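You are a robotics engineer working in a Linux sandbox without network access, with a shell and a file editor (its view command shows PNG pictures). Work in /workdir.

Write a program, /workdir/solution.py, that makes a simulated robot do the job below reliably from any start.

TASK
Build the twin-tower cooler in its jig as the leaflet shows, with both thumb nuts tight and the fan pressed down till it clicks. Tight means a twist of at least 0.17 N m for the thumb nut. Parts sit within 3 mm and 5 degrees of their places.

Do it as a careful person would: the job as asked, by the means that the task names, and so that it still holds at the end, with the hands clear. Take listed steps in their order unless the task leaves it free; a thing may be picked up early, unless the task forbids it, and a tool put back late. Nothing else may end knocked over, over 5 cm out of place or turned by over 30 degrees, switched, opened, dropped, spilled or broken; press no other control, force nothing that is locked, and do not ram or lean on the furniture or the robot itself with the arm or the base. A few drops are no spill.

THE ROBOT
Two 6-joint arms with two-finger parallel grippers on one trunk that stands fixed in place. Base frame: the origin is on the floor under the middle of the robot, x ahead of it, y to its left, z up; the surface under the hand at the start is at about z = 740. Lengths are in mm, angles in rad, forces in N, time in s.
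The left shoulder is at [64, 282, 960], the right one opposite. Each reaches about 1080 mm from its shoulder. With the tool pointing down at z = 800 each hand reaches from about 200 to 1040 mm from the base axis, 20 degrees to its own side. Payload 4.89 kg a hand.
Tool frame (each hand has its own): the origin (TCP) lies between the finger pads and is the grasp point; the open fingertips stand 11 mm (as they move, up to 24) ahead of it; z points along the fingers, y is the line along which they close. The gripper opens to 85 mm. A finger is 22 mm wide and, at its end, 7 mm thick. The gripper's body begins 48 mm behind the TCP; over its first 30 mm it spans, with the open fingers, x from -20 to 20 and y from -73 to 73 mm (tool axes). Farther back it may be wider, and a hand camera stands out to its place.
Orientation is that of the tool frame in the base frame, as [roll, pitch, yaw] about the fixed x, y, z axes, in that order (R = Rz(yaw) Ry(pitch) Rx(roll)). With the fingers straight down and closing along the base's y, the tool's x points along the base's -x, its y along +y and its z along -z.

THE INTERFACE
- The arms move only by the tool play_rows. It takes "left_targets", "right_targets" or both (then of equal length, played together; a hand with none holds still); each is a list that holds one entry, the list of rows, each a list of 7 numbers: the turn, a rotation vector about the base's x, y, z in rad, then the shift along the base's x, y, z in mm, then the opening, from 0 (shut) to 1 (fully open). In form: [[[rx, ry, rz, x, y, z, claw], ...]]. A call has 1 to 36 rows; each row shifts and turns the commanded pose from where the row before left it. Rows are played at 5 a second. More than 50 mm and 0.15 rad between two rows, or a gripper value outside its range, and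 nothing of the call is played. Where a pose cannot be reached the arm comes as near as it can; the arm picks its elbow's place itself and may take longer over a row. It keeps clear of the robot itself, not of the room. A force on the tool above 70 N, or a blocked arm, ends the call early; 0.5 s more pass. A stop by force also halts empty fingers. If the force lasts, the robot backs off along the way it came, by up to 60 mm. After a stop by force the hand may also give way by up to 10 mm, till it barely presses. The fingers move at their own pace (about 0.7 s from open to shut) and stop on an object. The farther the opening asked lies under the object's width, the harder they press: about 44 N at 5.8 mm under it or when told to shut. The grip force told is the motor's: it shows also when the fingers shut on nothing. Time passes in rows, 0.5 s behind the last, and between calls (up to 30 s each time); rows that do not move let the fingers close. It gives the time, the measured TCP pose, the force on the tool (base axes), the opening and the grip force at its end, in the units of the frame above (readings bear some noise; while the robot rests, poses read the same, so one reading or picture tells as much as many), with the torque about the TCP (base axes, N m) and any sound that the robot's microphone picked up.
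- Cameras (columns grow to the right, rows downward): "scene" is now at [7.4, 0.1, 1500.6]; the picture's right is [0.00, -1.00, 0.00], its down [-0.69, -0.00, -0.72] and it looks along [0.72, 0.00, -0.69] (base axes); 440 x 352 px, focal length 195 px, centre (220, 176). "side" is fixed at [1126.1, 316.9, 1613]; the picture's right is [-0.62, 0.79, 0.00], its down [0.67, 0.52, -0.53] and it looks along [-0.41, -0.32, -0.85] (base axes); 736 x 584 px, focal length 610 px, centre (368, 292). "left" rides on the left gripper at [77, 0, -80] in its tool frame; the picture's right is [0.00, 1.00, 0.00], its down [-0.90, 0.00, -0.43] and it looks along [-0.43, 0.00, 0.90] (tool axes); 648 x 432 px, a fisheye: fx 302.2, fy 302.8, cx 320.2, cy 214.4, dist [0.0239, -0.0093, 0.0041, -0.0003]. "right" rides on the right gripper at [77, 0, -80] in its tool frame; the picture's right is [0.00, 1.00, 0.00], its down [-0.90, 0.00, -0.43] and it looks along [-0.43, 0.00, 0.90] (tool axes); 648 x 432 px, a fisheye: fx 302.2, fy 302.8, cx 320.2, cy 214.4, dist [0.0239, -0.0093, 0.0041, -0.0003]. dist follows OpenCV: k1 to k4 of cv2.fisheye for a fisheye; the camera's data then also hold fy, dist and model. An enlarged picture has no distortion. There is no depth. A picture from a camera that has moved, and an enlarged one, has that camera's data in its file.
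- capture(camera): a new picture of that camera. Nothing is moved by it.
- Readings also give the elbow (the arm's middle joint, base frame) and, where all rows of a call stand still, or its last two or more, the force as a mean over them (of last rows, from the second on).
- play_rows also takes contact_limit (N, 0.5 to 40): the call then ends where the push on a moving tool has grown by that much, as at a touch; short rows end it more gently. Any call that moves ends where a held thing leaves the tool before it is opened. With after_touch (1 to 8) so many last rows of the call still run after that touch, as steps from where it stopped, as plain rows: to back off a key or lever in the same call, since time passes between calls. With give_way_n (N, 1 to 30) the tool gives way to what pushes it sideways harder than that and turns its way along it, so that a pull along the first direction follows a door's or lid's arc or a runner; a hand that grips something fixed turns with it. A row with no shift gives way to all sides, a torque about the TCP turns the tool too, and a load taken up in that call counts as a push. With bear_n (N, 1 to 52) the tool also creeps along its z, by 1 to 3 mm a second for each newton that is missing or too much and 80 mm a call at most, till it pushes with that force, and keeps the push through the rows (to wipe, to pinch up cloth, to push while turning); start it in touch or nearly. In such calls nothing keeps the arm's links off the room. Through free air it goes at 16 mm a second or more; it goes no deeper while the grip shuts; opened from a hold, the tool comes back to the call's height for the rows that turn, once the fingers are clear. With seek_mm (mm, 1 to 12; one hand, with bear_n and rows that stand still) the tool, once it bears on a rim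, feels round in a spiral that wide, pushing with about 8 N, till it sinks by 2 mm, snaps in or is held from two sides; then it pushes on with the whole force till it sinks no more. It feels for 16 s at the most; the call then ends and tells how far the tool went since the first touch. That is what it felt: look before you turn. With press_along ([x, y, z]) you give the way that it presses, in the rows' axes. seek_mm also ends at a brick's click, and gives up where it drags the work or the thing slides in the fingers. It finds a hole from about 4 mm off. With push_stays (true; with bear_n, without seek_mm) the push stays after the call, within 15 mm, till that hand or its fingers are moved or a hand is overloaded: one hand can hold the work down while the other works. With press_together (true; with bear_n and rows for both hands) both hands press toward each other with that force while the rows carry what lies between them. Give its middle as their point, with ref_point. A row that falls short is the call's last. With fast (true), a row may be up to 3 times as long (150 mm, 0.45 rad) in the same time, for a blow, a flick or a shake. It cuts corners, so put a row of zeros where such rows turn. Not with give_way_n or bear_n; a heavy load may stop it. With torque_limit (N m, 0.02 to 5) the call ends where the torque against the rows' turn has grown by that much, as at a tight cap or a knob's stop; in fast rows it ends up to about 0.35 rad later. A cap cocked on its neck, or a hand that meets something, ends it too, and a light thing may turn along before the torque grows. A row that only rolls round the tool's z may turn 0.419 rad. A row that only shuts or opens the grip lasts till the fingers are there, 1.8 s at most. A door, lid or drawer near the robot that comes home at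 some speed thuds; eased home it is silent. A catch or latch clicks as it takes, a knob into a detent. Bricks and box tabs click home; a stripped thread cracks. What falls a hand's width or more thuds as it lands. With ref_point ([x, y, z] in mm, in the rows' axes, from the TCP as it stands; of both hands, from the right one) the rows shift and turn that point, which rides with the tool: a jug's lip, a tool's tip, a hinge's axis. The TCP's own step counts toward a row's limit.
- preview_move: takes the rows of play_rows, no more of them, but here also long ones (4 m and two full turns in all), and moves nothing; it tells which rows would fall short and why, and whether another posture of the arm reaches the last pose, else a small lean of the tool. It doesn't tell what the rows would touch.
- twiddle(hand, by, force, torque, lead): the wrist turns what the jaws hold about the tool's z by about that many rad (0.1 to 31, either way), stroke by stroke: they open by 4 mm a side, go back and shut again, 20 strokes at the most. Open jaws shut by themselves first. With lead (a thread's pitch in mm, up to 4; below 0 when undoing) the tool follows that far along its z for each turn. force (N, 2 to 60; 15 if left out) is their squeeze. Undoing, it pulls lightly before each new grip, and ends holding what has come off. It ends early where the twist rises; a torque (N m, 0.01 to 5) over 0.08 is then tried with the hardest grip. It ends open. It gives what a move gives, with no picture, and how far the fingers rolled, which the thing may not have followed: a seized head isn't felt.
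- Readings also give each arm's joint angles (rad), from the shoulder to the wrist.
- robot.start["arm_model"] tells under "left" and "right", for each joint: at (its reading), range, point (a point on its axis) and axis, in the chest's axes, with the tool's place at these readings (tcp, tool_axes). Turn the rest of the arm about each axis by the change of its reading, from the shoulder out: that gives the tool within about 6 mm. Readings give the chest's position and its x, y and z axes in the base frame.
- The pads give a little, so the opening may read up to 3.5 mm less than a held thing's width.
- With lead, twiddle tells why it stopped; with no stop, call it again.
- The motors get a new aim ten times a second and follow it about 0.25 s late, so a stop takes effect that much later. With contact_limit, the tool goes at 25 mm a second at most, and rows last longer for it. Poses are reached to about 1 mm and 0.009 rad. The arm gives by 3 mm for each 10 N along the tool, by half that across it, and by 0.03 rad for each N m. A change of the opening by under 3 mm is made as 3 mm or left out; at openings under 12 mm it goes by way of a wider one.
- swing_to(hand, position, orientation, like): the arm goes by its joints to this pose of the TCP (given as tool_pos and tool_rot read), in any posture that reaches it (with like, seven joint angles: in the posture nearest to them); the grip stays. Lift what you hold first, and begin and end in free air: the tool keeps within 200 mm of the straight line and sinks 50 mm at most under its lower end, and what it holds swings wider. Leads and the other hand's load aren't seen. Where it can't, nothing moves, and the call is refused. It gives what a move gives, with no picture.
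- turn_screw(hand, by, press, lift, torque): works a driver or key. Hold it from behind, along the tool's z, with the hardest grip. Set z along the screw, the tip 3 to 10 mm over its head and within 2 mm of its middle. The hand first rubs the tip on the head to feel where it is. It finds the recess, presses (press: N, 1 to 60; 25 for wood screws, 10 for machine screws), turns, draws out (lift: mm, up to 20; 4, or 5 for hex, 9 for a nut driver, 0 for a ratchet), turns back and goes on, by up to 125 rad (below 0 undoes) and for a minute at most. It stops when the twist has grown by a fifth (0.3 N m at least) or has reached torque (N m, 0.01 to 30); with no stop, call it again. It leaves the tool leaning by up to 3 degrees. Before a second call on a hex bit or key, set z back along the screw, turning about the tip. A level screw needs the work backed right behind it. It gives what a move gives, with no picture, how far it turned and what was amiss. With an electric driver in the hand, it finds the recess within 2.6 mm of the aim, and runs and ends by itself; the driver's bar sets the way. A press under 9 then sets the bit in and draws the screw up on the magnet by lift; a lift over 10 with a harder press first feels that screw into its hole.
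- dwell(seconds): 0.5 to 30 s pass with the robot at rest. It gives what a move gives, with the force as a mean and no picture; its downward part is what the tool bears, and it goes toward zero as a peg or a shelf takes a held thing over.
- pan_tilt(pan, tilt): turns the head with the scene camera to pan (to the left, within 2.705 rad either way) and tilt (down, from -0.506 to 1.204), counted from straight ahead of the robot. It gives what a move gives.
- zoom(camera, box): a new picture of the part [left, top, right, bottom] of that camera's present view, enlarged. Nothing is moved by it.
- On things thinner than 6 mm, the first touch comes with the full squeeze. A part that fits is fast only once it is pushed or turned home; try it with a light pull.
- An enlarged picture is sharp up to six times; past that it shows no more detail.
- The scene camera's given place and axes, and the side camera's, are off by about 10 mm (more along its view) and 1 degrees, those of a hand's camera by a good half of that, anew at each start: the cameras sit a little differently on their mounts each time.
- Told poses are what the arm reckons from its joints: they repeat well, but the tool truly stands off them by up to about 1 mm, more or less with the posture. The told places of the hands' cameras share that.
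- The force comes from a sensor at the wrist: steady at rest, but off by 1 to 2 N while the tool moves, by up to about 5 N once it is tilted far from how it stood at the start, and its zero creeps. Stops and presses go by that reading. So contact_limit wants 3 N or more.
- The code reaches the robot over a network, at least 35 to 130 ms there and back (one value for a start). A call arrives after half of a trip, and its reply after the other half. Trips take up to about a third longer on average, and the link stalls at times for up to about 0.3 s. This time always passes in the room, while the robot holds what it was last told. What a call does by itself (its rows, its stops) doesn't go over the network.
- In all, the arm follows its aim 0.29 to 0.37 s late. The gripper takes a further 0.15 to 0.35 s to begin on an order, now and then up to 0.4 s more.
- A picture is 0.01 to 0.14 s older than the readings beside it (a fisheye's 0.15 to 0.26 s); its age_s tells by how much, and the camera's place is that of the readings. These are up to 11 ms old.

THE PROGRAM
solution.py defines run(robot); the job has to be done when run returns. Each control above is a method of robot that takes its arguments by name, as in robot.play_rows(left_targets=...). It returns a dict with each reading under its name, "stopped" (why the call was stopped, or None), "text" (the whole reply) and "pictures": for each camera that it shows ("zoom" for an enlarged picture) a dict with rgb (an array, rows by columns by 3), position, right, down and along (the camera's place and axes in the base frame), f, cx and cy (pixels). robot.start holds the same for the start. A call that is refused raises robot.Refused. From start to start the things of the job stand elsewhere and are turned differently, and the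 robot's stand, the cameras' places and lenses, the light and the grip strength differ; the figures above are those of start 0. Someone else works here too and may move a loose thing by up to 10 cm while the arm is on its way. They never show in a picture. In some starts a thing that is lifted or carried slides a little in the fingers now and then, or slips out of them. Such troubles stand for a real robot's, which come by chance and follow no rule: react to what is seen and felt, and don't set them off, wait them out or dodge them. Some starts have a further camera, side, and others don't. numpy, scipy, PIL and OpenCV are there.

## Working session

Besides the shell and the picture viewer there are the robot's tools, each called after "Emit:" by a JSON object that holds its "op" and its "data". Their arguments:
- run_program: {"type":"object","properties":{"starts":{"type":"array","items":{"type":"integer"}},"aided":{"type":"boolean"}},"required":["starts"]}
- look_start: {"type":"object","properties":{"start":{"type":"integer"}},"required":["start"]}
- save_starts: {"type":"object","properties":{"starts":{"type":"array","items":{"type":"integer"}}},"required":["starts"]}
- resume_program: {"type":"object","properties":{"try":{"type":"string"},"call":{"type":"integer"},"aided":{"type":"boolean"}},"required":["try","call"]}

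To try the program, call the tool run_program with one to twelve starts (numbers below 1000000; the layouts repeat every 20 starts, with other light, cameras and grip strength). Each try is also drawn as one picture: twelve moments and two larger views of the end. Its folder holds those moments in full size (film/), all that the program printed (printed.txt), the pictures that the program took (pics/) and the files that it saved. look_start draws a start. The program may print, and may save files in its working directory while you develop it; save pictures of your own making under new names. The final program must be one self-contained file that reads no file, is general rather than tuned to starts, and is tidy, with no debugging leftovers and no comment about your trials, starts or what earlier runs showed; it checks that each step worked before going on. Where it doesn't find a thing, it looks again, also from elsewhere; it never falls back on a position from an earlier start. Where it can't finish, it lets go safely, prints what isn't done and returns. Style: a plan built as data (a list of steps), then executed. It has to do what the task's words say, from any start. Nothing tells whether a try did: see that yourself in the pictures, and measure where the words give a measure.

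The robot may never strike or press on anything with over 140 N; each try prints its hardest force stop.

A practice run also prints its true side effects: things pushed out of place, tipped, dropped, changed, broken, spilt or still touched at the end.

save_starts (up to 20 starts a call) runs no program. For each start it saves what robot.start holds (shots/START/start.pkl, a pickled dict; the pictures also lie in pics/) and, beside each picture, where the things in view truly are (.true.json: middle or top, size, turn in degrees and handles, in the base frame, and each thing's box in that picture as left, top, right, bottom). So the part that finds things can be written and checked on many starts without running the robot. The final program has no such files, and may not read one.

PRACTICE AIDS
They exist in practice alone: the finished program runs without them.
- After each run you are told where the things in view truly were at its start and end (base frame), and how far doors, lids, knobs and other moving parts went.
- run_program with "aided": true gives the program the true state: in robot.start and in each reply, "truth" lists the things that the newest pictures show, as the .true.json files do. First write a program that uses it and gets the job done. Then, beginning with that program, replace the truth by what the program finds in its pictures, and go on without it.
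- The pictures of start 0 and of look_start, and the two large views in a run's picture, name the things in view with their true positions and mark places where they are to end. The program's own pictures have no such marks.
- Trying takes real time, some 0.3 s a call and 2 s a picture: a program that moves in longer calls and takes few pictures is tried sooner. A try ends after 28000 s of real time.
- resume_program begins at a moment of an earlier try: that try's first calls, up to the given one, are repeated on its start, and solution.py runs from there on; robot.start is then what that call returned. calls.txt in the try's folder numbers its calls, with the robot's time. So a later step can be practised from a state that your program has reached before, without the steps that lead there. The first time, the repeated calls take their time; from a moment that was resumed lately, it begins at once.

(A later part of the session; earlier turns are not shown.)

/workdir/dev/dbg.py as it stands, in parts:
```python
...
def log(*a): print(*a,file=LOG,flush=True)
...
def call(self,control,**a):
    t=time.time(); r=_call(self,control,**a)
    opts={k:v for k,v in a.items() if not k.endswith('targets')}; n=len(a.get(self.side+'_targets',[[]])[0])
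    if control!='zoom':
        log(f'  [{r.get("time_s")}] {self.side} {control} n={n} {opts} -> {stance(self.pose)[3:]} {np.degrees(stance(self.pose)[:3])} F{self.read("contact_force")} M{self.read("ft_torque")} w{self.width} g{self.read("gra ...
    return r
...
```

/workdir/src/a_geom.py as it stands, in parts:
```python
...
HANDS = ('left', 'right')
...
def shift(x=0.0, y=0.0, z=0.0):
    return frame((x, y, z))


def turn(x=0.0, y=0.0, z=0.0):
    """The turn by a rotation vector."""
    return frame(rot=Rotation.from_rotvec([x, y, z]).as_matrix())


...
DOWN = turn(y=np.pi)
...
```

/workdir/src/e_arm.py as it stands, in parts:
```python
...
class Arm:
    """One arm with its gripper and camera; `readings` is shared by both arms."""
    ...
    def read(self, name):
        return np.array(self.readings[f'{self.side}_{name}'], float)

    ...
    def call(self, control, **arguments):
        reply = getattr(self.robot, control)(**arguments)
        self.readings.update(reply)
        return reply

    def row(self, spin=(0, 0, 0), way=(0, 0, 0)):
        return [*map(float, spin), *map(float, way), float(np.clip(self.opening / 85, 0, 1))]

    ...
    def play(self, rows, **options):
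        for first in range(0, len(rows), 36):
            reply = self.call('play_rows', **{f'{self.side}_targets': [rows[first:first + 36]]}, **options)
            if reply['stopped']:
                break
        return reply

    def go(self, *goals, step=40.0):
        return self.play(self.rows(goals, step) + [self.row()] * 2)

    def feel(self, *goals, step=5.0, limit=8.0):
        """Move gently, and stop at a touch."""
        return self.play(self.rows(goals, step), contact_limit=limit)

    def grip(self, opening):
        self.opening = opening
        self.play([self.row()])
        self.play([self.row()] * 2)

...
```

```bash
cd /workdir; cat runs/011_start19/log.txt | cut -c1-500
```

```text
  [152.3] left play_rows n=1 {} -> [712.6 150.  813.7] [ 0.89  0.12 96.01] F[-0.5 -0.2  1. ] M[ 0.02 -0.08  0.01] w33.6 g0.1 (1.3s)  {"left joints allow a turn about the tool's z of": [4.887, -1.047]}
  [153.4] left play_rows n=2 {} -> [712.6 149.9 813.6] [ 0.89  0.12 96.01] F[-0.7  0.   0.7] M[-0.02 -0.12  0.  ] w33.6 g0.0 (0.6s)  {"left joints allow a turn about the tool's z of": [4.887, -1.047]}
  [155.3] left play_rows n=6 {} -> [713.  150.2 813.9] [ -0.02  -0.28 113.99] F[-0.7 -0.6  0.6] M[ 0.08 -0.11  0.01] w33.6 g0.1 (1.0s)  {"left joints allow a turn about the tool's z of": [5.236, -0.873]}
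  [168.0] left play_rows n=32 {'torque_limit': 0.1} -> [712.8 149.7 814.1] [ -0.02  -0.28 113.99] F[-0.7 -0.3  0.6] M[ 0.03 -0.11 -0.01] w33.6 g0.1 (12.8s)  {"left joints allow a turn about the tool's z of": [5.236, -0.873]}
[([680.0, 149.0, 770.0], -90.0), ([714.0, 149.0, 786.0], -56.0), ([526.0, -55.0, 751.0], -25.0)]
  [181.2] left play_rows n=32 {'torque_limit': 0.1} -> [712.7 149.6 814.4] [ -0.09  -0.39 114.11] F[-0.9 -0.6  0.6] M[ 0.08 -0.12 -0.01] w33.6 g0.1 (13.1s)  {"left joints allow a turn about the tool's z of": [5.236, -0.873]}
[([680.0, 149.0, 770.0], -90.0), ([713.0, 149.0, 786.0], 114.0), ([526.0, -55.0, 751.0], -25.0)]
  [195.0] left play_rows n=32 {'torque_limit': 0.1} -> [712.7 149.7 813.6] [ -0.13  -0.45 113.99] F[-0.4 -0.1  0.5] M[ 0.   -0.07  0.  ] w33.6 g0.0 (11.1s)  {"left joints allow a turn about the tool's z of": [5.236, -0.873]}
[([680.0, 149.0, 770.0], -90.0), ([714.0, 149.0, 785.0], -76.0), ([526.0, -55.0, 751.0], -25.0)]
  [208.0] left play_rows n=32 {'torque_limit': 0.1} -> [712.9 149.4 814.2] [  0.1   -0.35 114.11] F[-0.4  0.   0. ] M[-0.02 -0.07 -0.01] w33.6 g0.0 (12.4s)  {"left joints allow a turn about the tool's z of": [5.236, -0.873]}
[([680.0, 149.0, 770.0], -90.0), ([714.0, 149.0, 785.0], 94.0), ([526.0, -55.0, 751.0], -25.0)]
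  [219.8] left play_rows n=32 {'torque_limit': 0.1} -> [712.7 149.6 814. ] [  0.06  -0.16 114.  ] F[-0.4 -0.1  0.5] M[-0.01 -0.07  0.02] w33.6 g0.2 (10.8s)  {"left joints allow a turn about the tool's z of": [5.236, -0.873]}
[([680.0, 149.0, 770.0], -90.0), ([714.0, 149.0, 784.0], -94.0), ([526.0, -55.0, 751.0], -25.0)]
  [231.7] left play_rows n=32 {'torque_limit': 0.1} -> [712.8 149.5 813.6] [ -0.09  -0.39 113.88] F[-0.8 -0.2  0.1] M[ 0.04 -0.13  0.  ] w33.6 g0.0 (10.9s)  {"left joints allow a turn about the tool's z of": [5.236, -0.873]}
[([680.0, 149.0, 770.0], -90.0), ([714.0, 149.0, 784.0], 76.0), ([526.0, -55.0, 751.0], -25.0)]
  [243.5] left play_rows n=32 {'torque_limit': 0.1} -> [712.7 149.6 814.1] [ -0.09  -0.39 113.88] F[-0.6 -0.2  0.2] M[ 0.03 -0.09  0.  ] w33.6 g0.1 (11.4s)  {"left joints allow a turn about the tool's z of": [5.236, -0.873]}
[([680.0, 149.0, 770.0], -90.0), ([714.0, 150.0, 783.0], -112.0), ([526.0, -55.0, 751.0], -25.0)]
  [255.7] left play_rows n=32 {'torque_limit': 0.1} -> [712.8 149.6 813.9] [  0.06  -0.41 114.11] F[-0.7 -0.1  0.2] M[-0.01 -0.12  0.01] w33.6 g0.1 (12.0s)  {"left joints allow a turn about the tool's z of": [5.236, -0.873]}
[([680.0, 149.0, 770.0], -90.0), ([714.0, 150.0, 783.0], 58.0), ([526.0, -55.0, 751.0], -25.0)]
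  [267.3] left play_rows n=32 {'torque_limit': 0.1} -> [712.8 149.7 814.2] [  0.1   -0.35 114.11] F[-0.3 -0.6  1. ] M[ 0.08 -0.05  0.  ] w33.2 g0.1 (13.0s)  {"left joints allow a turn about the tool's z of": [5.236, -0.873]}
[([680.0, 149.0, 770.0], -90.0), ([714.0, 150.0, 782.0], -124.0), ([526.0, -55.0, 751.0], -25.0)]
  [279.5] left play_rows n=32 {'torque_limit': 0.1} -> [712.8 149.7 814. ] [ -0.06  -0.09 114.11] F[-0.4 -0.4  0.5] M[ 0.04 -0.05  0.  ] w33.2 g0.0 (13.4s)  {"left joints allow a turn about the tool's z of": [5.236, -0.873]}
[([680.0, 149.0, 770.0], -90.0), ([713.0, 150.0, 782.0], 63.0), ([526.0, -55.0, 751.0], -25.0)]
  [291.5] left play_rows n=32 {'torque_limit': 0.1} -> [712.6 150.  813.4] [  0.02   0.02 113.82] F[-0.4 -0.5  0.4] M[ 0.06 -0.08  0.  ] w33.6 g0.0 (12.4s)  {"left joints allow a turn about the tool's z of": [5.236, -0.873]}
[([680.0, 150.0, 770.0], -90.0), ([713.0, 150.0, 781.0], -77.0), ([526.0, -55.0, 751.0], -25.0)]
  [303.5] left play_rows n=32 {'torque_limit': 0.1} -> [713.  150.2 814. ] [  0.23  -0.02 114.  ] F[-0.4 -0.8  0.3] M[ 0.09 -0.08  0.01] w33.6 g0.1 (11.4s)  {"left joints allow a turn about the tool's z of": [5.236, -0.873]}
[([680.0, 150.0, 770.0], -90.0), ([713.0, 150.0, 781.0], 135.0), ([526.0, -55.0, 751.0], -25.0)]
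  [315.9] left play_rows n=32 {'torque_limit': 0.1} -> [712.6 150.  813.6] [  0.21  -0.18 114.22] F[-0.5 -0.6  0.3] M[ 0.1  -0.07  0.  ] w32.8 g0.0 (13.6s)  {"left joints allow a turn about the tool's z of": [5.236, -0.873]}
[([681.0, 150.0, 770.0], -90.0), ([714.0, 150.0, 781.0], 127.0), ([526.0, -55.0, 751.0], -25.0)]
  [327.6] left play_rows n=32 {'torque_limit': 0.1} -> [712.7 149.9 813.7] [  0.08  -0.26 113.99] F[-0.4 -1.   0.3] M[ 0.13 -0.06  0.  ] w33.6 g0.0 (11.8s)  {"left joints allow a turn about the tool's z of": [5.236, -0.873]}
[([681.0, 150.0, 770.0], -90.0), ([714.0, 150.0, 781.0], 127.0), ([526.0, -55.0, 751.0], -25.0)]
  [329.3] left dwell n=0 {'seconds': 1} -> [712.7 149.9 813.7] [  0.07  -0.26 113.88] F[-0.4 -0.5  0.6] M[ 0.05 -0.06  0.  ] w33.6 g0.0 (0.9s)  
```

```bash
cd /workdir; tail -14 runs/011_start19/calls.txt; cat > dev/run2.py <<'EOF'
def run(robot):
    lens = pickle.load(open('/workdir/shots/19/start.pkl', 'rb'))['pictures']
    robot.start = dict(robot.start); robot.start['pictures'] = lens
    R = dict(robot.start); L = Arm(robot, R, 'left'); L.opening = 33
    def nut():
        r = robot.zoom(camera='left', box=[220, 280, 420, 432])
        log([(t['centre'], t['yaw']) for t in r['truth'] if 'nut' in t['name'] or 'clamp' in t['name']])
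    home = shift(713.2, 150.2, 813.6-9) @ turn(z=np.radians(114)) @ DOWN
    L.feel(home)
    done = False
    for k in range(8):
        L.grip(17)
        for j in range(8):
            r = L.play([L.row((0, 0, -0.1)), L.row(), L.row()])
            if L.read('ft_torque')[2] > 0.45: done = True; break
        nut()
        L.grip(33)
        if done: break
        L.go(home)
EOF
cat src/a_geom.py src/b_models.py src/c_vision.py src/e_arm.py dev/dbg.py dev/exp1.py dev/run2.py > solution.py
```

```text
100 255.8 s zoom
101 267.3 s play_rows
102 267.4 s zoom
103 279.5 s play_rows
104 279.6 s zoom
105 291.5 s play_rows
106 291.5 s zoom
107 303.5 s play_rows
108 303.5 s zoom
109 315.9 s play_rows
110 315.9 s zoom
111 327.6 s play_rows
112 327.7 s zoom
113 329.3 s dwell
```

Emit:
{"op": "resume_program", "data": {"try": "011_start19", "call": 113, "aided": true}}

```text
start 19: the program ran to its end; ended at 476 s after 113 calls; force stops 0; side effects: none; picture: runs/012_start19/film.png
truly, at the start (base frame, mm): grooved base middle [558.0, 263.0, 754.0], turned 27.0 degrees; clamp block middle [473.0, 210.0, 750.0], turned 163.0 degrees; u-shaped heat pipe middle [653.0, 415.0, 801.0], turned -103.0 degrees; u-shaped heat pipe middle [717.0, 400.0, 801.0], turned -103.0 degrees; fin pack middle [644.0, -3.0, 755.0], turned 102.0 degrees; fin pack middle [605.0, -168.0, 755.0], turned -48.0 degrees; fin pack middle [479.0, -146.0, 755.0], turned -82.0 degrees; fin pack middle [865.0, -195.0, 755.0], turned 131.0 degrees; tower cover middle [748.0, -71.0, 747.0], turned 46.0 degrees; tower cover middle [617.0, -298.0, 747.0], turned -6.0 degrees; thumb nut middle [656.0, 293.0, 751.0], turned 39.0 degrees; thumb nut middle [526.0, -55.0, 751.0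], turned -25.0 degrees; tower fan middle [485.0, 86.0, 759.0], turned 175.0 degrees; fan rest middle [560.0, 365.0, 753.0], turned -90.0 degrees; pipe holder middle [696.0, 405.0, 760.0], turned -103.0 degrees
truly, at the end (base frame, mm): grooved base middle [680.0, 150.0, 764.0], turned 89.0 degrees; clamp block middle [681.0, 150.0, 770.0], turned -91.0 degrees; u-shaped heat pipe middle [690.0, 150.0, 809.0], turned -90.0 degrees; u-shaped heat pipe middle [668.0, 150.0, 809.0], turned -90.0 degrees; fin pack middle [644.0, -3.0, 755.0], turned 102.0 degrees; fin pack middle [605.0, -168.0, 755.0], turned -48.0 degrees; fin pack middle [479.0, -146.0, 755.0], turned -82.0 degrees; fin pack middle [865.0, -195.0, 755.0], turned 131.0 degrees; tower cover middle [748.0, -71.0, 747.0], turned 46.0 degrees; tower cover middle [617.0, -298.0, 747.0], turned -6.0 degrees; thumb nut middle [713.0, 149.0, 781.0], turned 107.0 degrees; thumb nut middle [526.0, -55.0, 751.0], turned -25.0 degrees; tower fan middle [485.0, 86.0, 759.0], turned 175.0 degrees; cooler leaflet middle [946.0, 84.0, 873.0], turned -99.0 degrees; pipe holder middle [696.0, 405.0, 760.0], turned -103.0 degrees; fan rest middle [560.0, 365.0, 753.0], turned -90.0 degrees
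```

```bash
cd /workdir; cat runs/012_start19/log.txt | cut -c1-150
```

```text
  [330.4] left play_rows n=2 {'contact_limit': 8.0} -> [712.7 149.7 804.5] [  0.11  -0.2  113.88] F[-0.7 -0.9  0.6] M[ 0.11 -0.1   0.01] w33.2 g0.0 (0
  [332.4] left play_rows n=1 {} -> [712.7 149.8 804.6] [  0.11  -0.2  114.17] F[-0.6  0.   0.6] M[ 0.02 -0.07 -0.08] w23.7 g33.5 (2.6s)  {"left joints
  [333.5] left play_rows n=2 {} -> [712.7 149.8 804.6] [  0.11  -0.2  114.17] F[-0.4 -0.4  0.6] M[ 0.08 -0.07 -0.04] w23.7 g33.0 (1.8s)  {"left joints
  [334.8] left play_rows n=3 {} -> [712.5 149.2 804.6] [  0.07  -0.02 109.01] F[-3.6 -3.1  0.9] M[ 0.   -0.11  0.3 ] w23.7 g32.8 (2.3s)  {"left joints
  [336.7] left play_rows n=3 {} -> [712.6 149.6 804.6] [  0.15   0.19 103.11] F[-3.6 -0.8  0.6] M[ 0.07 -0.11  0.22] w23.9 g25.9 (3.2s)  {"left joints
  [338.0] left play_rows n=3 {} -> [712.8 149.2 804.6] [ 0.14  0.36 97.38] F[-2.5 -3.2  0.7] M[0.05 0.01 0.19] w23.9 g26.7 (2.3s)  {"left joints allow
  [339.4] left play_rows n=3 {} -> [712.7 149.8 804.5] [-0.07  0.21 91.42] F[-3.2 -1.   0.6] M[ 0.12 -0.01  0.08] w23.9 g26.8 (2.2s)  {"left joints al
  [340.7] left play_rows n=3 {} -> [712.8 149.6 804.4] [ 0.09  0.42 85.8 ] F[-3.8 -1.3  0.7] M[ 0.05 -0.05  0.15] w23.7 g26.0 (2.4s)  {"left joints al
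  [342.0] left play_rows n=3 {} -> [712.7 149.6 804.4] [-0.16  0.35 79.9 ] F[-2.9 -3.3  0. ] M[ 0.05 -0.03  0.23] w23.9 g26.9 (2.1s)  {"left joints al
  [343.3] left play_rows n=3 {} -> [712.8 149.7 804.4] [-0.01  0.38 74.29] F[-3.1 -1.   1.2] M[0.09 0.11 0.18] w23.9 g26.7 (2.0s)  {"left joints allow
  [344.6] left play_rows n=3 {} -> [712.8 149.9 804.3] [-0.06  0.26 68.56] F[-3.2 -0.9  0.7] M[ 0.1  -0.01  0.15] w23.9 g26.5 (2.3s)  {"left joints al
[([681.0, 149.0, 770.0], -91.0), ([713.0, 149.0, 781.0], 119.0), ([526.0, -55.0, 751.0], -25.0)]
  [346.0] left play_rows n=1 {} -> [712.8 149.9 804.3] [-0.06  0.26 68.1 ] F[-0.4 -0.4  0.4] M[ 0.05 -0.07  0.01] w32.8 g0.0 (1.6s)  {"left joints all
  [347.1] left play_rows n=2 {} -> [712.8 149.9 804.3] [-0.06  0.26 68.1 ] F[-0.4 -0.8  0.5] M[ 0.1  -0.07  0.  ] w32.8 g0.1 (0.8s)  {"left joints all
  [349.4] left play_rows n=8 {} -> [713.7 150.2 804.7] [  0.1   -0.35 114.22] F[-0.4 -0.9  0.1] M[ 0.11 -0.06  0.01] w32.8 g0.0 (1.5s)  {"left joints 
  [350.7] left play_rows n=1 {} -> [712.8 150.1 804.7] [  0.21  -0.18 114.11] F[-2.7 -2.8  0.9] M[ 0.08 -0.02 -0.01] w23.9 g33.2 (1.7s)  {"left joints
  [351.8] left play_rows n=2 {} -> [712.8 150.3 804.7] [  0.29  -0.06 114.11] F[-2.7 -2.5  0.8] M[0.07 0.01 0.02] w23.9 g25.9 (2.1s)  {"left joints al
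  [353.1] left play_rows n=3 {} -> [713.  149.8 804.6] [  0.36   0.04 108.78] F[-2.6 -2.   0.6] M[0.01 0.02 0.14] w23.7 g25.9 (2.6s)  {"left joints al
  [354.4] left play_rows n=3 {} -> [712.9 149.9 804.5] [  0.15   0.19 103.22] F[-3.  -2.9  0.2] M[ 0.03 -0.04  0.28] w23.7 g27.1 (2.3s)  {"left joints
  [355.7] left play_rows n=3 {} -> [712.8 150.3 804.5] [ 0.26 -0.09 97.49] F[-3.3 -0.3  0.3] M[ 0.04 -0.1   0.19] w23.9 g27.2 (2.0s)  {"left joints al
  [357.1] left play_rows n=3 {} -> [712.7 149.8 804.6] [ 0.07 -0.21 91.42] F[-3.2 -1.6  0. ] M[0.03 0.03 0.17] w23.9 g26.7 (2.0s)  {"left joints allow
  [358.4] left play_rows n=3 {} -> [712.8 150.6 804.6] [ 0.16 -0.02 85.81] F[-3.5 -1.7  0.2] M[ 0.09 -0.07  0.19] w23.7 g26.6 (2.0s)  {"left joints al
  [359.7] left play_rows n=3 {} -> [712.8 150.2 804.6] [ 0.17  0.14 80.48] F[-3.8 -1.7  0.7] M[ 0.11 -0.04  0.27] w23.7 g27.3 (1.8s)  {"left joints al
  [361.0] left play_rows n=3 {} -> [712.7 150.2 804.5] [-0.   -0.16 74.52] F[-4.5 -0.9  0.3] M[ 0.08 -0.07  0.22] w23.9 g26.8 (2.0s)  {"left joints al
  [362.3] left play_rows n=3 {} -> [712.7 150.3 804.6] [ 0.02 -0.21 68.5 ] F[-3.5 -0.6  0.5] M[0.12 0.09 0.16] w23.9 g26.9 (1.9s)  {"left joints allow
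[([681.0, 150.0, 770.0], -91.0), ([713.0, 150.0, 781.0], 118.0), ([526.0, -55.0, 751.0], -25.0)]
  [363.7] left play_rows n=1 {} -> [713.7 150.3 804.5] [ 0.02 -0.21 68.5 ] F[-0.5 -0.7  0.1] M[ 0.09 -0.07  0.02] w32.8 g0.1 (1.4s)  {"left joints all
  [364.8] left play_rows n=2 {} -> [713.6 150.3 804.6] [ 0.02 -0.21 68.5 ] F[-0.6 -0.7  0. ] M[ 0.09 -0.09  0.02] w32.8 g0.0 (0.6s)  {"left joints all
  [367.1] left play_rows n=8 {} -> [713.5 150.3 804.5] [  0.11  -0.2  113.59] F[-0.3 -0.5  0. ] M[ 0.06 -0.07  0.01] w32.8 g0.1 (1.4s)  {"left joints 
  [369.1] left play_rows n=1 {} -> [713.1 150.  805.8] [  0.1   -0.1  113.59] F[-0.7 -3.4  1.9] M[ 0.09 -0.02  0.02] w23.9 g25.4 (2.9s)  {"left joints
  [370.2] left play_rows n=2 {} -> [713.1 150.  805.8] [  0.1   -0.1  113.59] F[-0.9 -3.3  1.9] M[ 0.08 -0.05  0.03] w23.9 g25.6 (1.6s)  {"left joints
  [371.6] left play_rows n=3 {} -> [712.9 149.9 805.7] [  0.12  -0.06 108.27] F[-0.5 -2.  -0.3] M[ 0.09 -0.02  0.16] w23.7 g26.7 (2.2s)  {"left joints
  [372.9] left play_rows n=3 {} -> [712.9 150.2 805.7] [  0.15   0.19 102.99] F[-2.9 -2.7  0.3] M[0.03 0.01 0.27] w23.7 g26.8 (2.3s)  {"left joints al
  [374.2] left play_rows n=3 {} -> [712.9 150.1 805.6] [-0.08  0.21 96.92] F[-3.4 -3.4  0.7] M[ 0.05 -0.11  0.23] w23.9 g27.1 (2.3s)  {"left joints al
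  [375.5] left play_rows n=3 {} -> [712.8 150.  805.5] [-0.07 -0.07 91.02] F[-0.2 -3.1  0. ] M[-0.01  0.07  0.14] w23.9 g26.8 (2.2s)  {"left joints al
  [376.8] left play_rows n=3 {} -> [713.  150.  805.5] [ 0.07  0.07 85.29] F[-3.7 -1.8  0.7] M[ 0.1  -0.01  0.2 ] w23.7 g26.5 (2.2s)  {"left joints al
  [378.1] left play_rows n=3 {} -> [713.  149.9 805.5] [ 0.19  0.32 79.79] F[-4.2 -1.3  0.5] M[ 0.02 -0.05  0.28] w23.7 g26.5 (2.5s)  {"left joints al
  [379.4] left play_rows n=3 {} -> [713.  150.5 805.4] [-0.15  0.04 74.12] F[-0.5 -1.6  0.5] M[0.11 0.11 0.19] w23.9 g26.9 (2.6s)  {"left joints allow
  [380.8] left play_rows n=3 {} -> [713.  150.5 805.2] [-0.15  0.05 68.33] F[-0.8 -1.2 -0.1] M[ 0.14 -0.11  0.18] w23.9 g26.8 (2.3s)  {"left joints al
[([681.0, 149.0, 770.0], -91.0), ([713.0, 149.0, 781.0], 117.0), ([526.0, -55.0, 751.0], -25.0)]
  [382.1] left play_rows n=1 {} -> [713.  150.5 805.2] [-0.15  0.05 67.81] F[-0.5 -0.9 -0.4] M[ 0.12 -0.08  0.01] w32.8 g0.1 (1.5s)  {"left joints all
  [383.3] left play_rows n=2 {} -> [713.  150.5 805.2] [-0.15  0.05 67.81] F[-0.2 -0.9 -0.3] M[ 0.12 -0.04  0.  ] w32.8 g0.2 (0.6s)  {"left joints all
  [385.6] left play_rows n=8 {} -> [713.3 149.8 804.3] [ -0.06  -0.09 114.11] F[-0.4 -0.6  0. ] M[ 0.07 -0.07  0.  ] w32.8 g0.0 (1.4s)  {"left joints 
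  [387.1] left play_rows n=1 {} -> [712.8 149.6 804.5] [  0.06   0.09 114.11] F[-4.  -0.6  0.3] M[ 0.07 -0.11  0.03] w23.9 g33.7 (1.9s)  {"left joints
  [388.2] left play_rows n=2 {} -> [712.9 149.6 804.5] [  0.06   0.09 114.11] F[-3.8 -0.6  0. ] M[ 0.06 -0.07  0.04] w23.9 g33.2 (1.8s)  {"left joints
  [389.5] left play_rows n=3 {} -> [712.9 149.3 804.5] [  0.14   0.2  108.84] F[-3.6 -1.8  0.6] M[ 0.09 -0.01  0.17] w23.7 g33.2 (2.1s)  {"left joints
  [390.8] left play_rows n=3 {} -> [712.7 149.9 804.3] [  0.23   0.29 103.11] F[-3.9 -1.1  0.4] M[ 0.05 -0.03  0.3 ] w23.7 g33.2 (2.2s)  {"left joints
  [392.1] left play_rows n=3 {} -> [712.7 149.5 804.3] [ 0.3   0.05 97.32] F[-3.6 -3.6  0.5] M[-0.08 -0.04  0.26] w23.9 g33.6 (2.3s)  {"left joints al
  [393.4] left play_rows n=3 {} -> [712.8 150.  804.3] [ 0.39  0.21 91.48] F[-4.  -1.2  0.3] M[ 0.08 -0.05  0.23] w23.9 g34.1 (2.1s)  {"left joints al
  [394.7] left play_rows n=3 {} -> [712.7 150.  804.2] [ 0.25  0.06 85.92] F[-3.9 -1.1  0.9] M[0.05 0.03 0.17] w23.7 g33.6 (2.3s)  {"left joints allow
  [396.0] left play_rows n=3 {} -> [712.8 150.2 804.2] [ 0.16 -0.03 80.19] F[-0.2 -0.6  0.4] M[0.14 0.07 0.29] w23.7 g33.1 (2.2s)  {"left joints allow
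  [397.4] left play_rows n=3 {} -> [712.8 150.2 804.2] [ 0.15 -0.04 74.52] F[-0.7 -0.3  0.4] M[0.07 0.03 0.25] w23.9 g33.8 (2.2s)  {"left joints allow
  [398.7] left play_rows n=3 {} -> [712.9 150.2 804.2] [ 0.15 -0.05 68.67] F[-0.1 -0.7  0.2] M[ 0.08 -0.08  0.19] w23.9 g34.1 (2.2s)  {"left joints al
[([681.0, 149.0, 770.0], -91.0), ([713.0, 149.0, 781.0], 116.0), ([526.0, -55.0, 751.0], -25.0)]
  [399.8] left play_rows n=1 {} -> [712.9 150.2 804.2] [ 0.15 -0.05 68.1 ] F[-0.4 -0.8  0.2] M[ 0.1  -0.06  0.  ] w32.3 g0.1 (1.1s)  {"left joints all
  [400.9] left play_rows n=2 {} -> [712.9 150.2 804.2] [ 0.15 -0.05 68.22] F[-0.1 -0.6  0.1] M[ 0.06 -0.02  0.  ] w32.3 g0.1 (0.6s)  {"left joints all
  [403.3] left play_rows n=8 {} -> [713.8 150.3 805. ] [  0.19   0.17 113.82] F[-0.7 -0.7  0.2] M[ 0.1  -0.1   0.02] w32.3 g0.2 (1.2s)  {"left joints 
  [404.8] left play_rows n=1 {} -> [712.9 149.7 805. ] [  0.32   0.25 114.28] F[-3.6 -0.8  1. ] M[0.04 0.13 0.01] w23.9 g33.5 (1.6s)  {"left joints al
  [405.9] left play_rows n=2 {} -> [712.9 149.7 805. ] [  0.25   0.13 114.28] F[-3.6 -0.9  0.4] M[0.06 0.11 0.01] w23.9 g33.1 (1.5s)  {"left joints al
  [407.2] left play_rows n=3 {} -> [712.9 149.4 805.1] [ -0.16   0.24 108.61] F[-3.5 -3.8  0.4] M[ 0.04 -0.07  0.16] w23.7 g33.4 (2.5s)  {"left joints
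  [408.5] left play_rows n=3 {} -> [712.8 149.5 805.1] [  0.17   0.   103.22] F[-3.5 -1.4  0.7] M[0.11 0.11 0.27] w23.7 g33.4 (2.3s)  {"left joints al
  [409.8] left play_rows n=3 {} -> [712.9 149.6 805.1] [ 0.28  0.32 97.44] F[-3.6 -2.8  0.6] M[-0.01  0.02  0.29] w23.9 g33.6 (2.3s)  {"left joints al
  [411.1] left play_rows n=3 {} -> [712.7 149.4 805.1] [-0.11  0.16 91.59] F[-3.  -3.3  0.4] M[0.04 0.13 0.24] w23.9 g33.1 (2.3s)  {"left joints allow
  [412.4] left play_rows n=3 {} -> [712.8 150.1 805.1] [-0.01  0.34 85.81] F[-3.9  0.3  0.7] M[-0.01 -0.05  0.15] w23.7 g33.4 (2.4s)  {"left joints al
  [413.7] left play_rows n=3 {} -> [712.8 149.8 805.1] [ 0.07  0.46 80.3 ] F[-3.8 -1.2  0.4] M[ 0.01 -0.06  0.27] w23.7 g32.9 (2.9s)  {"left joints al
  [415.0] left play_rows n=3 {} -> [712.7 149.7 805. ] [-0.18  0.17 74.52] F[-4.  -0.7  0.5] M[ 0.05 -0.08  0.29] w23.9 g33.0 (2.8s)  {"left joints al
  [416.3] left play_rows n=3 {} -> [712.8 149.8 804.9] [-0.16  0.19 68.73] F[-3.6 -0.9  0.6] M[0.1  0.08 0.25] w23.9 g34.2 (2.4s)  {"left joints allow
[([681.0, 149.0, 770.0], -91.0), ([713.0, 149.0, 781.0], 115.0), ([526.0, -55.0, 751.0], -25.0)]
  [417.7] left play_rows n=1 {} -> [713.8 149.8 804.9] [-0.17  0.18 68.1 ] F[-0.6 -0.8  0. ] M[ 0.09 -0.09  0.  ] w32.8 g0.0 (1.6s)  {"left joints all
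  [418.9] left play_rows n=2 {} -> [713.7 149.8 805. ] [-0.17  0.18 68.1 ] F[-0.4 -0.4  0.2] M[ 0.04 -0.08  0.  ] w32.8 g0.1 (0.7s)  {"left joints all
  [421.2] left play_rows n=8 {} -> [712.8 151.  804.3] [  0.3    0.09 114.  ] F[-0.1 -0.6  0.3] M[ 0.08 -0.02  0.  ] w32.8 g0.0 (1.2s)  {"left joints 
  [422.7] left play_rows n=1 {} -> [712.4 150.7 804.4] [  0.38   0.21 114.  ] F[-4.2 -0.8  1. ] M[ 0.08 -0.09  0.03] w23.9 g33.6 (1.8s)  {"left joints
  [423.8] left play_rows n=2 {} -> [712.4 150.7 804.4] [  0.38   0.21 114.  ] F[-4. -1.  1.] M[ 0.13 -0.04  0.03] w23.9 g33.9 (1.9s)  {"left joints al
  [425.1] left play_rows n=3 {} -> [712.6 149.9 804.2] [  0.37   0.28 108.67] F[-3.2 -2.2  0.5] M[0.06 0.   0.13] w23.7 g33.6 (2.1s)  {"left joints al
  [426.4] left play_rows n=3 {} -> [712.4 150.7 804.3] [  0.34  -0.31 102.88] F[-4.1 -1.1  0.6] M[ 0.04 -0.02  0.23] w23.7 g32.8 (2.3s)  {"left joints
  [427.7] left play_rows n=3 {} -> [712.6 150.4 804.2] [ 0.49 -0.12 97.49] F[-1.1 -1.6  0.1] M[ 0.07 -0.11  0.27] w23.9 g32.9 (2.0s)  {"left joints al
  [429.0] left play_rows n=3 {} -> [712.7 150.5 804.2] [ 0.39 -0.06 91.48] F[ 0.7 -0.7  0.1] M[ 0.12 -0.07  0.23] w23.9 g33.5 (2.5s)  {"left joints al
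  [430.3] left play_rows n=3 {} -> [712.8 150.4 804.2] [ 0.38 -0.08 85.58] F[ 0.  -0.5  0.3] M[ 0.06 -0.09  0.12] w23.7 g32.8 (2.4s)  {"left joints al
  [431.6] left play_rows n=3 {} -> [712.8 150.5 804.2] [ 0.37 -0.09 80.31] F[ 0.4 -0.5  0.1] M[ 0.09 -0.12  0.27] w23.7 g32.3 (2.2s)  {"left joints al
  [432.9] left play_rows n=3 {} -> [712.8 150.6 804.3] [ 0.26 -0.19 74.63] F[-0.1 -0.3  0.1] M[ 0.05 -0.07  0.29] w23.9 g33.0 (2.2s)  {"left joints al
  [434.2] left play_rows n=3 {} -> [712.9 150.7 804.2] [ 0.25 -0.2  68.9 ] F[-0.1 -0.9  0.3] M[ 0.12 -0.06  0.24] w23.9 g33.4 (2.1s)  {"left joints al
[([681.0, 149.0, 770.0], -91.0), ([713.0, 149.0, 781.0], 114.0), ([526.0, -55.0, 751.0], -25.0)]
  [435.6] left play_rows n=1 {} -> [712.9 150.7 804.3] [ 0.25 -0.2  68.33] F[ 0.  -0.7  0.1] M[ 0.11 -0.02  0.01] w32.8 g0.2 (1.4s)  {"left joints all
  [436.7] left play_rows n=2 {} -> [712.9 150.7 804.2] [ 0.25 -0.2  68.33] F[ 0.  -0.7  0.1] M[ 0.11 -0.02  0.01] w32.8 g0.1 (0.6s)  {"left joints all
  [439.0] left play_rows n=8 {} -> [713.  150.2 805. ] [  0.17   0.02 114.  ] F[-0.4 -0.5  0.1] M[ 0.1  -0.07  0.  ] w32.8 g0.1 (1.1s)  {"left joints 
  [440.4] left play_rows n=1 {} -> [712.6 150.  805.1] [  0.25   0.13 114.  ] F[-3.3 -0.7  1.1] M[0.04 0.23 0.02] w23.9 g33.2 (1.4s)  {"left joints al
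  [441.5] left play_rows n=2 {} -> [712.6 150.  805.1] [  0.13   0.2  114.  ] F[-3.  -0.5  0.6] M[0.   0.23 0.02] w23.9 g33.4 (1.7s)  {"left joints al
  [442.8] left play_rows n=3 {} -> [712.6 149.4 805.1] [ -0.23   0.03 108.61] F[-3.7 -3.   0.7] M[ 0.05 -0.02  0.19] w23.9 g32.8 (2.0s)  {"left joints
  [444.1] left play_rows n=3 {} -> [712.7 149.6 805.1] [  0.22  -0.04 102.88] F[-3.9 -1.4  0.9] M[0.02 0.01 0.19] w23.7 g32.4 (2.1s)  {"left joints al
  [445.4] left play_rows n=3 {} -> [712.7 149.4 805.1] [-0.12  0.06 97.49] F[-3.7 -3.7  0.5] M[ 0.06 -0.08  0.35] w23.7 g33.6 (2.4s)  {"left joints al
  [446.7] left play_rows n=3 {} -> [712.7 150.1 804.9] [-0.02  0.34 91.82] F[-3.9 -1.   0.8] M[ 0.1  -0.02  0.26] w23.9 g33.3 (2.1s)  {"left joints al
  [448.0] left play_rows n=3 {} -> [712.8 150.2 804.8] [ 0.04  0.29 85.69] F[-3.5 -0.4  0.6] M[0.07 0.01 0.09] w23.9 g33.7 (2.2s)  {"left joints allow
  [450.0] left play_rows n=3 {} -> [712.7 149.9 804.7] [-0.03  0.38 79.62] F[-4.1 -1.1  0.7] M[ 0.09 -0.02  0.14] w23.7 g26.3 (3.9s)  {"left joints al
  [451.3] left play_rows n=3 {} -> [712.8 149.9 804.6] [-0.11  0.3  74.12] F[-4.4 -0.8  1.3] M[0.04 0.   0.19] w23.7 g26.8 (2.6s)  {"left joints allow
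  [452.6] left play_rows n=3 {} -> [712.8 150.  804.6] [-0.06  0.26 68.5 ] F[-4.1 -1.1  0.8] M[ 0.06 -0.03  0.26] w23.9 g26.4 (2.5s)  {"left joints al
[([681.0, 150.0, 770.0], -91.0), ([713.0, 149.0, 781.0], 108.0), ([526.0, -55.0, 751.0], -25.0)]
  [453.9] left play_rows n=1 {} -> [713.  150.1 804.7] [-0.18 -0.12 68.27] F[-0.4 -0.4  0.2] M[ 0.06 -0.05  0.01] w32.8 g0.1 (1.4s)  {"left joints all
  [455.1] left play_rows n=2 {} -> [712.9 150.  804.7] [-0.18 -0.12 68.27] F[-0.6 -0.8  0.3] M[ 0.1  -0.08  0.  ] w32.8 g0.1 (0.6s)  {"left joints all
  [457.4] left play_rows n=8 {} -> [713.  150.  804.8] [ -0.06  -0.09 114.  ] F[-0.3 -0.3  0.4] M[ 0.03 -0.05  0.01] w32.8 g0.2 (1.2s)  {"left joints 
  [459.3] left play_rows n=1 {} -> [712.7 149.8 804.8] [  0.02   0.02 114.  ] F[-3.9 -0.8  0.7] M[ 0.06 -0.06  0.04] w23.9 g29.3 (2.6s)  {"left joints
  [460.4] left play_rows n=2 {} -> [712.7 149.8 804.8] [  0.13  -0.05 114.  ] F[-3.8 -0.7  0.8] M[ 0.04 -0.06  0.05] w23.9 g29.2 (1.8s)  {"left joints
  [461.8] left play_rows n=3 {} -> [713.1 149.1 804.8] [  0.14   0.2  108.61] F[-3.  -3.   0.7] M[ 0.07 -0.02  0.26] w23.9 g30.2 (2.1s)  {"left joints
  [463.1] left play_rows n=3 {} -> [713.  149.5 804.8] [  0.17   0.42 102.71] F[-3.1 -2.8  1.1] M[0.03 0.01 0.18] w23.9 g29.7 (2.0s)  {"left joints al
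  [464.4] left play_rows n=3 {} -> [712.8 149.9 804.9] [ 0.22  0.55 97.32] F[-3.7 -0.8  0.5] M[ 0.   -0.1   0.19] w23.7 g29.4 (2.2s)  {"left joints al
  [465.7] left play_rows n=3 {} -> [712.7 149.4 804.9] [-0.07  0.21 91.71] F[-4.1 -2.1  1.5] M[0.08 0.06 0.33] w23.7 g29.7 (2.4s)  {"left joints allow
  [467.0] left play_rows n=3 {} -> [712.8 150.2 804.9] [-0.    0.43 85.98] F[-3.6 -1.8  1. ] M[ 0.1  -0.07  0.25] w23.9 g30.4 (2.4s)  {"left joints al
  [468.3] left play_rows n=3 {} -> [712.8 150.1 804.8] [-0.04  0.21 79.9 ] F[-3.9 -1.1  0.8] M[0.1  0.01 0.18] w23.9 g29.2 (2.1s)  {"left joints allow
  [469.6] left play_rows n=3 {} -> [712.9 149.9 804.8] [ 0.19  0.53 74.29] F[-3.8 -0.9  0.3] M[ 0.1  -0.01  0.22] w23.7 g29.5 (2.1s)  {"left joints al
  [470.9] left play_rows n=3 {} -> [712.9 150.  804.7] [ 0.11  0.44 68.62] F[-3.7 -0.8  0.8] M[0.04 0.   0.33] w23.7 g30.4 (2.2s)  {"left joints allow
[([681.0, 150.0, 770.0], -91.0), ([713.0, 149.0, 781.0], 107.0), ([526.0, -55.0, 751.0], -25.0)]
  [472.5] left play_rows n=1 {} -> [713.4 150.  804.9] [ 0.01  0.15 67.99] F[ 0.  -0.6  0.4] M[ 0.07 -0.01 -0.01] w32.3 g0.1 (2.0s)  {"left joints all
  [473.6] left play_rows n=2 {} -> [713.4 150.  804.9] [ 0.01  0.15 67.99] F[-0.1 -0.5 -0.1] M[ 0.06 -0.02  0.  ] w32.3 g0.1 (0.6s)  {"left joints all
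  [475.9] left play_rows n=8 {} -> [713.4 150.  804.9] [  0.02   0.28 114.11] F[-1.1 -0.6  0.4] M[ 0.09 -0.19  0.  ] w32.3 g0.1 (1.3s)  {"left joints 
```

```bash
cd /workdir; python3 - <<'EOF'
s=open('dev/dbg.py').read()
s=s.replace("not k.startswith(('left_','right_','chest','head','text','time_s','stopped','pictures','truth'))","not k.startswith(('left_','right_','chest','head','text','time_s','stopped','pictures','truth')) and 'joints allow' not in k")
s=s.replace("r['stopped'] or ''","(r['stopped'] or '')[:90]")
open('dev/dbg.py','w').write(s)
EOF
cat > dev/run2.py <<'EOF'
def run(robot):
    lens = pickle.load(open('/workdir/shots/19/start.pkl', 'rb'))['pictures']
    robot.start = dict(robot.start); robot.start['pictures'] = lens
    R = dict(robot.start); L = Arm(robot, R, 'left'); L.opening = 33
    def nut():
        r = robot.zoom(camera='left', box=[220, 280, 420, 432])
        log([(t['centre'], t['yaw']) for t in r['truth'] if 'nut' in t['name'] or 'clamp' in t['name']])
    home = shift(713.2, 150.2, 813.6-9) @ turn(z=np.radians(114)) @ DOWN
    L.feel(home)
    for tq in (0.2, 0.26, 0.35):
        r = L.call('twiddle', hand='left', by=0.8, lead=1.0, torque=tq); nut()
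        L.opening = 33; L.go(home)
    L.grip(0)
    for k in range(3): L.play([L.row((0, 0, -0.15)), L.row(), L.row()]); 
    nut()
    for k in range(12):
        L.play([L.row((0, 0, 0.03)), L.row(), L.row()]); nut()
    L.grip(33)
EOF
cat src/a_geom.py src/b_models.py src/c_vision.py src/e_arm.py dev/dbg.py dev/exp1.py dev/run2.py > solution.py
```

```text
(no output)
```

Emit:
{"op": "resume_program", "data": {"try": "011_start19", "call": 113, "aided": true}}

```text
start 19: the program ran to its end; ended at 398 s after 42 calls; force stops 0; side effects: none; picture: runs/013_start19/film.png
truly, at the start (base frame, mm): grooved base middle [558.0, 263.0, 754.0], turned 27.0 degrees; clamp block middle [473.0, 210.0, 750.0], turned 163.0 degrees; u-shaped heat pipe middle [653.0, 415.0, 801.0], turned -103.0 degrees; u-shaped heat pipe middle [717.0, 400.0, 801.0], turned -103.0 degrees; fin pack middle [644.0, -3.0, 755.0], turned 102.0 degrees; fin pack middle [605.0, -168.0, 755.0], turned -48.0 degrees; fin pack middle [479.0, -146.0, 755.0], turned -82.0 degrees; fin pack middle [865.0, -195.0, 755.0], turned 131.0 degrees; tower cover middle [748.0, -71.0, 747.0], turned 46.0 degrees; tower cover middle [617.0, -298.0, 747.0], turned -6.0 degrees; thumb nut middle [656.0, 293.0, 751.0], turned 39.0 degrees; thumb nut middle [526.0, -55.0, 751.0], turned -25.0 degrees; tower fan middle [485.0, 86.0, 759.0], turned 175.0 degrees; fan rest middle [560.0, 365.0, 753.0], turned -90.0 degrees; pipe holder middle [696.0, 405.0, 760.0], turned -103.0 degrees
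truly, at the end (base frame, mm): grooved base middle [680.0, 150.0, 764.0], turned 91.0 degrees; clamp block middle [681.0, 149.0, 770.0], turned -89.0 degrees; u-shaped heat pipe middle [691.0, 150.0, 809.0], turned -90.0 degrees; u-shaped heat pipe middle [669.0, 150.0, 809.0], turned -90.0 degrees; fin pack middle [644.0, -3.0, 755.0], turned 102.0 degrees; fin pack middle [605.0, -168.0, 755.0], turned -48.0 degrees; fin pack middle [479.0, -146.0, 755.0], turned -82.0 degrees; fin pack middle [865.0, -195.0, 755.0], turned 131.0 degrees; tower cover middle [748.0, -71.0, 747.0], turned 46.0 degrees; tower cover middle [617.0, -298.0, 747.0], turned -6.0 degrees; thumb nut middle [713.0, 150.0, 781.0], turned 119.0 degrees; thumb nut middle [526.0, -55.0, 751.0], turned -25.0 degrees; tower fan middle [485.0, 86.0, 759.0], turned 175.0 degrees; cooler leaflet middle [946.0, 84.0, 873.0], turned -99.0 degrees; pipe holder middle [696.0, 405.0, 760.0], turned -103.0 degrees; fan rest middle [560.0, 365.0, 753.0], turned -90.0 degrees
```

```bash
cd /workdir; cat runs/013_start19/log.txt | sed 's/, (\[526.*//; s/left play_rows//' | cut -c1-400
```

```text
  [330.4]  n=2 {'contact_limit': 8.0} -> [712.7 149.7 804.5] [  0.11  -0.2  113.88] F[-0.7 -0.9  0.6] M[ 0.11 -0.1   0.01] w33.2 g0.0 (0.8s)  
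  [342.7] left twiddle n=0 {'hand': 'left', 'by': 0.8, 'lead': 1.0, 'torque': 0.2} -> [712.7 148.9 804.9] [  0.3   -0.17 111.88] F[-0.5 -0.3  0.1] M[ 0.03 -0.08 -0.01] w35.1 g0.1 (13.2s) the twist at the wrist rose to the torque asked for {'fingers rolled': 0.0, 'strokes': 2}
[([680.0, 149.0, 770.0], -90.0), ([713.0, 150.0, 781.0], 122.0)
  [344.1]  n=3 {} -> [713.1 151.  804.8] [ -0.05   0.16 113.77] F[-0.5 -0.6  0.3] M[ 0.07 -0.09  0.  ] w32.3 g0.1 (0.6s)  
  [356.9] left twiddle n=0 {'hand': 'left', 'by': 0.8, 'lead': 1.0, 'torque': 0.26} -> [712.2 150.6 805.2] [  0.14   0.19 107.98] F[-0.2 -0.4  0.4] M[ 0.05 -0.05  0.02] w35.1 g0.1 (15.1s) the twist at the wrist rose to the torque asked for {'fingers rolled': 0.017, 'strokes': 2}
[([680.0, 149.0, 770.0], -89.0), ([713.0, 150.0, 781.0], 119.0)
  [358.2]  n=3 {} -> [713.4 149.9 803.9] [  0.06   0.09 114.  ] F[-0.6 -0.7  0. ] M[ 0.09 -0.1   0.01] w32.3 g0.0 (0.7s)  
  [371.2] left twiddle n=0 {'hand': 'left', 'by': 0.8, 'lead': 1.0, 'torque': 0.35} -> [712.9 149.4 804.3] [ -0.06   0.35 102.19] F[-0.5 -0.7  0.3] M[ 0.1  -0.08  0.01] w35.6 g0.0 (15.1s) the twist at the wrist rose to the torque asked for {'fingers rolled': 0.122, 'strokes': 2}
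[([681.0, 149.0, 770.0], -90.0), ([713.0, 150.0, 781.0], 116.0)
  [372.8]  n=4 {} -> [712.7 150.1 804.5] [ -0.09   0.35 113.99] F[-0.3 -0.7 -0.2] M[ 0.09 -0.04  0.01] w32.3 g0.0 (0.9s)  
  [374.1]  n=1 {} -> [712.7 150.1 804.5] [ -0.09   0.35 113.99] F[-0.4 -0.4 -0.1] M[ 0.03 -0.16  0.  ] w23.9 g42.3 (1.4s)  
  [375.2]  n=2 {} -> [712.6 150.1 804.5] [ -0.09   0.35 113.99] F[-0.1 -0.7  0. ] M[ 0.07 -0.12  0.03] w23.9 g43.0 (1.7s)  
  [376.6]  n=3 {} -> [712.6 150.  804.5] [ -0.02   0.31 105.92] F[-0.3 -0.5 -0.2] M[0.09 0.   0.24] w23.7 g42.8 (2.3s)  
  [377.9]  n=3 {} -> [712.8 149.8 804.5] [-0.04  0.35 97.61] F[-1.1 -0.5  0.2] M[ 0.08 -0.07  0.39] w23.9 g42.8 (2.6s)  
  [379.2]  n=3 {} -> [712.7 149.8 804.4] [-0.29  0.16 88.67] F[-0.1 -1.  -0.2] M[0.19 0.04 0.25] w23.9 g42.8 (2.5s)  
[([681.0, 149.0, 770.0], -91.0), ([713.0, 149.0, 781.0], 115.0)
  [380.6]  n=3 {} -> [712.8 150.  804.4] [-0.34  0.2  89.7 ] F[-3.4  0.   0.4] M[ 0.12 -0.11 -0.14] w23.9 g42.8 (2.1s)  
[([681.0, 149.0, 770.0], -90.0), ([713.0, 150.0, 781.0], 116.0)
  [381.9]  n=3 {} -> [712.7 150.4 804.4] [-0.21  0.06 91.19] F[-0.4  0.9  0. ] M[ 0.18 -0.16 -0.28] w23.9 g42.7 (1.8s)  
[([681.0, 149.0, 770.0], -89.0), ([713.0, 150.0, 781.0], 116.0)
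  [383.3]  n=3 {} -> [712.7 150.2 804.4] [-0.16  0.11 92.8 ] F[-0.9 -1.1  0. ] M[ 0.1  -0.2  -0.32] w23.9 g42.6 (1.8s)  
[([681.0, 149.0, 770.0], -89.0), ([713.0, 150.0, 781.0], 117.0)
  [384.7]  n=3 {} -> [712.7 150.2 804.4] [-0.21  0.15 94.51] F[-0.4 -0.7  0.1] M[ 0.08 -0.06 -0.28] w23.9 g42.9 (2.0s)  
[([681.0, 149.0, 770.0], -89.0), ([713.0, 150.0, 781.0], 117.0)
  [386.1]  n=3 {} -> [712.7 150.1 804.4] [-0.17  0.2  96.23] F[-0.9 -0.5  0.6] M[ 0.07 -0.09 -0.26] w23.9 g42.5 (2.2s)  
[([681.0, 149.0, 770.0], -89.0), ([713.0, 150.0, 781.0], 117.0)
  [387.5]  n=3 {} -> [712.7 150.1 804.4] [-0.16  0.11 97.9 ] F[-0.6 -0.7  0.2] M[ 0.12 -0.14 -0.26] w23.9 g43.0 (2.2s)  
[([681.0, 149.0, 770.0], -89.0), ([713.0, 150.0, 781.0], 118.0)
  [388.8]  n=3 {} -> [712.8 150.  804.4] [-0.22  0.14 99.79] F[-0.6 -0.5  0.7] M[ 0.09 -0.04 -0.24] w23.9 g43.1 (2.1s)  
[([681.0, 149.0, 770.0], -89.0), ([713.0, 150.0, 781.0], 118.0)
  [390.2]  n=3 {} -> [712.8 150.  804.4] [ -0.13   0.15 101.73] F[-0.4 -0.6 -0.1] M[ 0.08 -0.05 -0.18] w23.7 g42.5 (2.2s)  
[([681.0, 149.0, 770.0], -89.0), ([713.0, 150.0, 781.0], 118.0)
  [391.6]  n=3 {} -> [712.8 149.9 804.4] [ -0.18   0.09 103.51] F[ 0.3 -0.7 -0.2] M[ 0.1  -0.09 -0.18] w23.7 g43.1 (1.9s)  
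[([681.0, 149.0, 770.0], -89.0), ([713.0, 150.0, 781.0], 118.0)
  [393.0]  n=3 {} -> [712.8 149.8 804.4] [ -0.19   0.18 105.11] F[-0.3 -0.4 -0.1] M[ 0.06 -0.05 -0.2 ] w23.7 g42.6 (2.0s)  
[([681.0, 149.0, 770.0], -89.0), ([713.0, 150.0, 781.0], 118.0)
  [394.4]  n=3 {} -> [712.9 149.8 804.4] [ -0.23   0.14 106.66] F[ 0.5 -0.7  0.2] M[ 0.06 -0.11 -0.19] w23.7 g42.6 (2.4s)  
[([681.0, 149.0, 770.0], -89.0), ([713.0, 150.0, 781.0], 119.0)
  [395.8]  n=3 {} -> [712.9 149.7 804.4] [ -0.19   0.09 108.44] F[-0.8 -0.8  0.4] M[ 0.12 -0.19 -0.3 ] w23.7 g42.7 (2.1s)  
[([681.0, 149.0, 770.0], -89.0), ([713.0, 150.0, 781.0], 119.0)
  [397.2]  n=1 {} -> [712.9 149.7 804.4] [ -0.19   0.19 108.9 ] F[-0.5 -0.4  0. ] M[ 0.06 -0.09  0.01] w33.2 g0.0 (1.5s)  
  [398.3]  n=2 {} -> [712.9 149.7 804.4] [ -0.19   0.19 108.9 ] F[-0.2 -0.7  0.1] M[ 0.1  -0.05  0.  ] w33.2 g0.1 (0.7s)  
```

```bash
cd /workdir; cat > dev/run3.py <<'EOF'
def run(robot):
    R = dict(robot.start); arms = [Arm(robot, R, s) for s in HANDS]; out = []
    arms[1].go(shift(520, -400, 1100) @ DOWN)
    for arm, s in zip(arms, (1, -1)):
        for x, y in ((520, 400), (800, 400), (800, 130), (520, 130)):
            arm.go(shift(x, s * y, 1100) @ DOWN)
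            r = arm.call('zoom', camera=arm.side, box=[170, 0, 470, 300])
            out.append(dict(pic=dict(r['pictures']['zoom']), side=arm.side, pose=arm.pose, width=arm.width))
        arm.go(shift(450, s * 480, 1100) @ DOWN)
    pickle.dump(out, open('survey.pkl', 'wb'))
EOF
cat src/a_geom.py src/b_models.py src/c_vision.py src/e_arm.py dev/dbg.py dev/run3.py > solution.py
```

```text
(no output)
```

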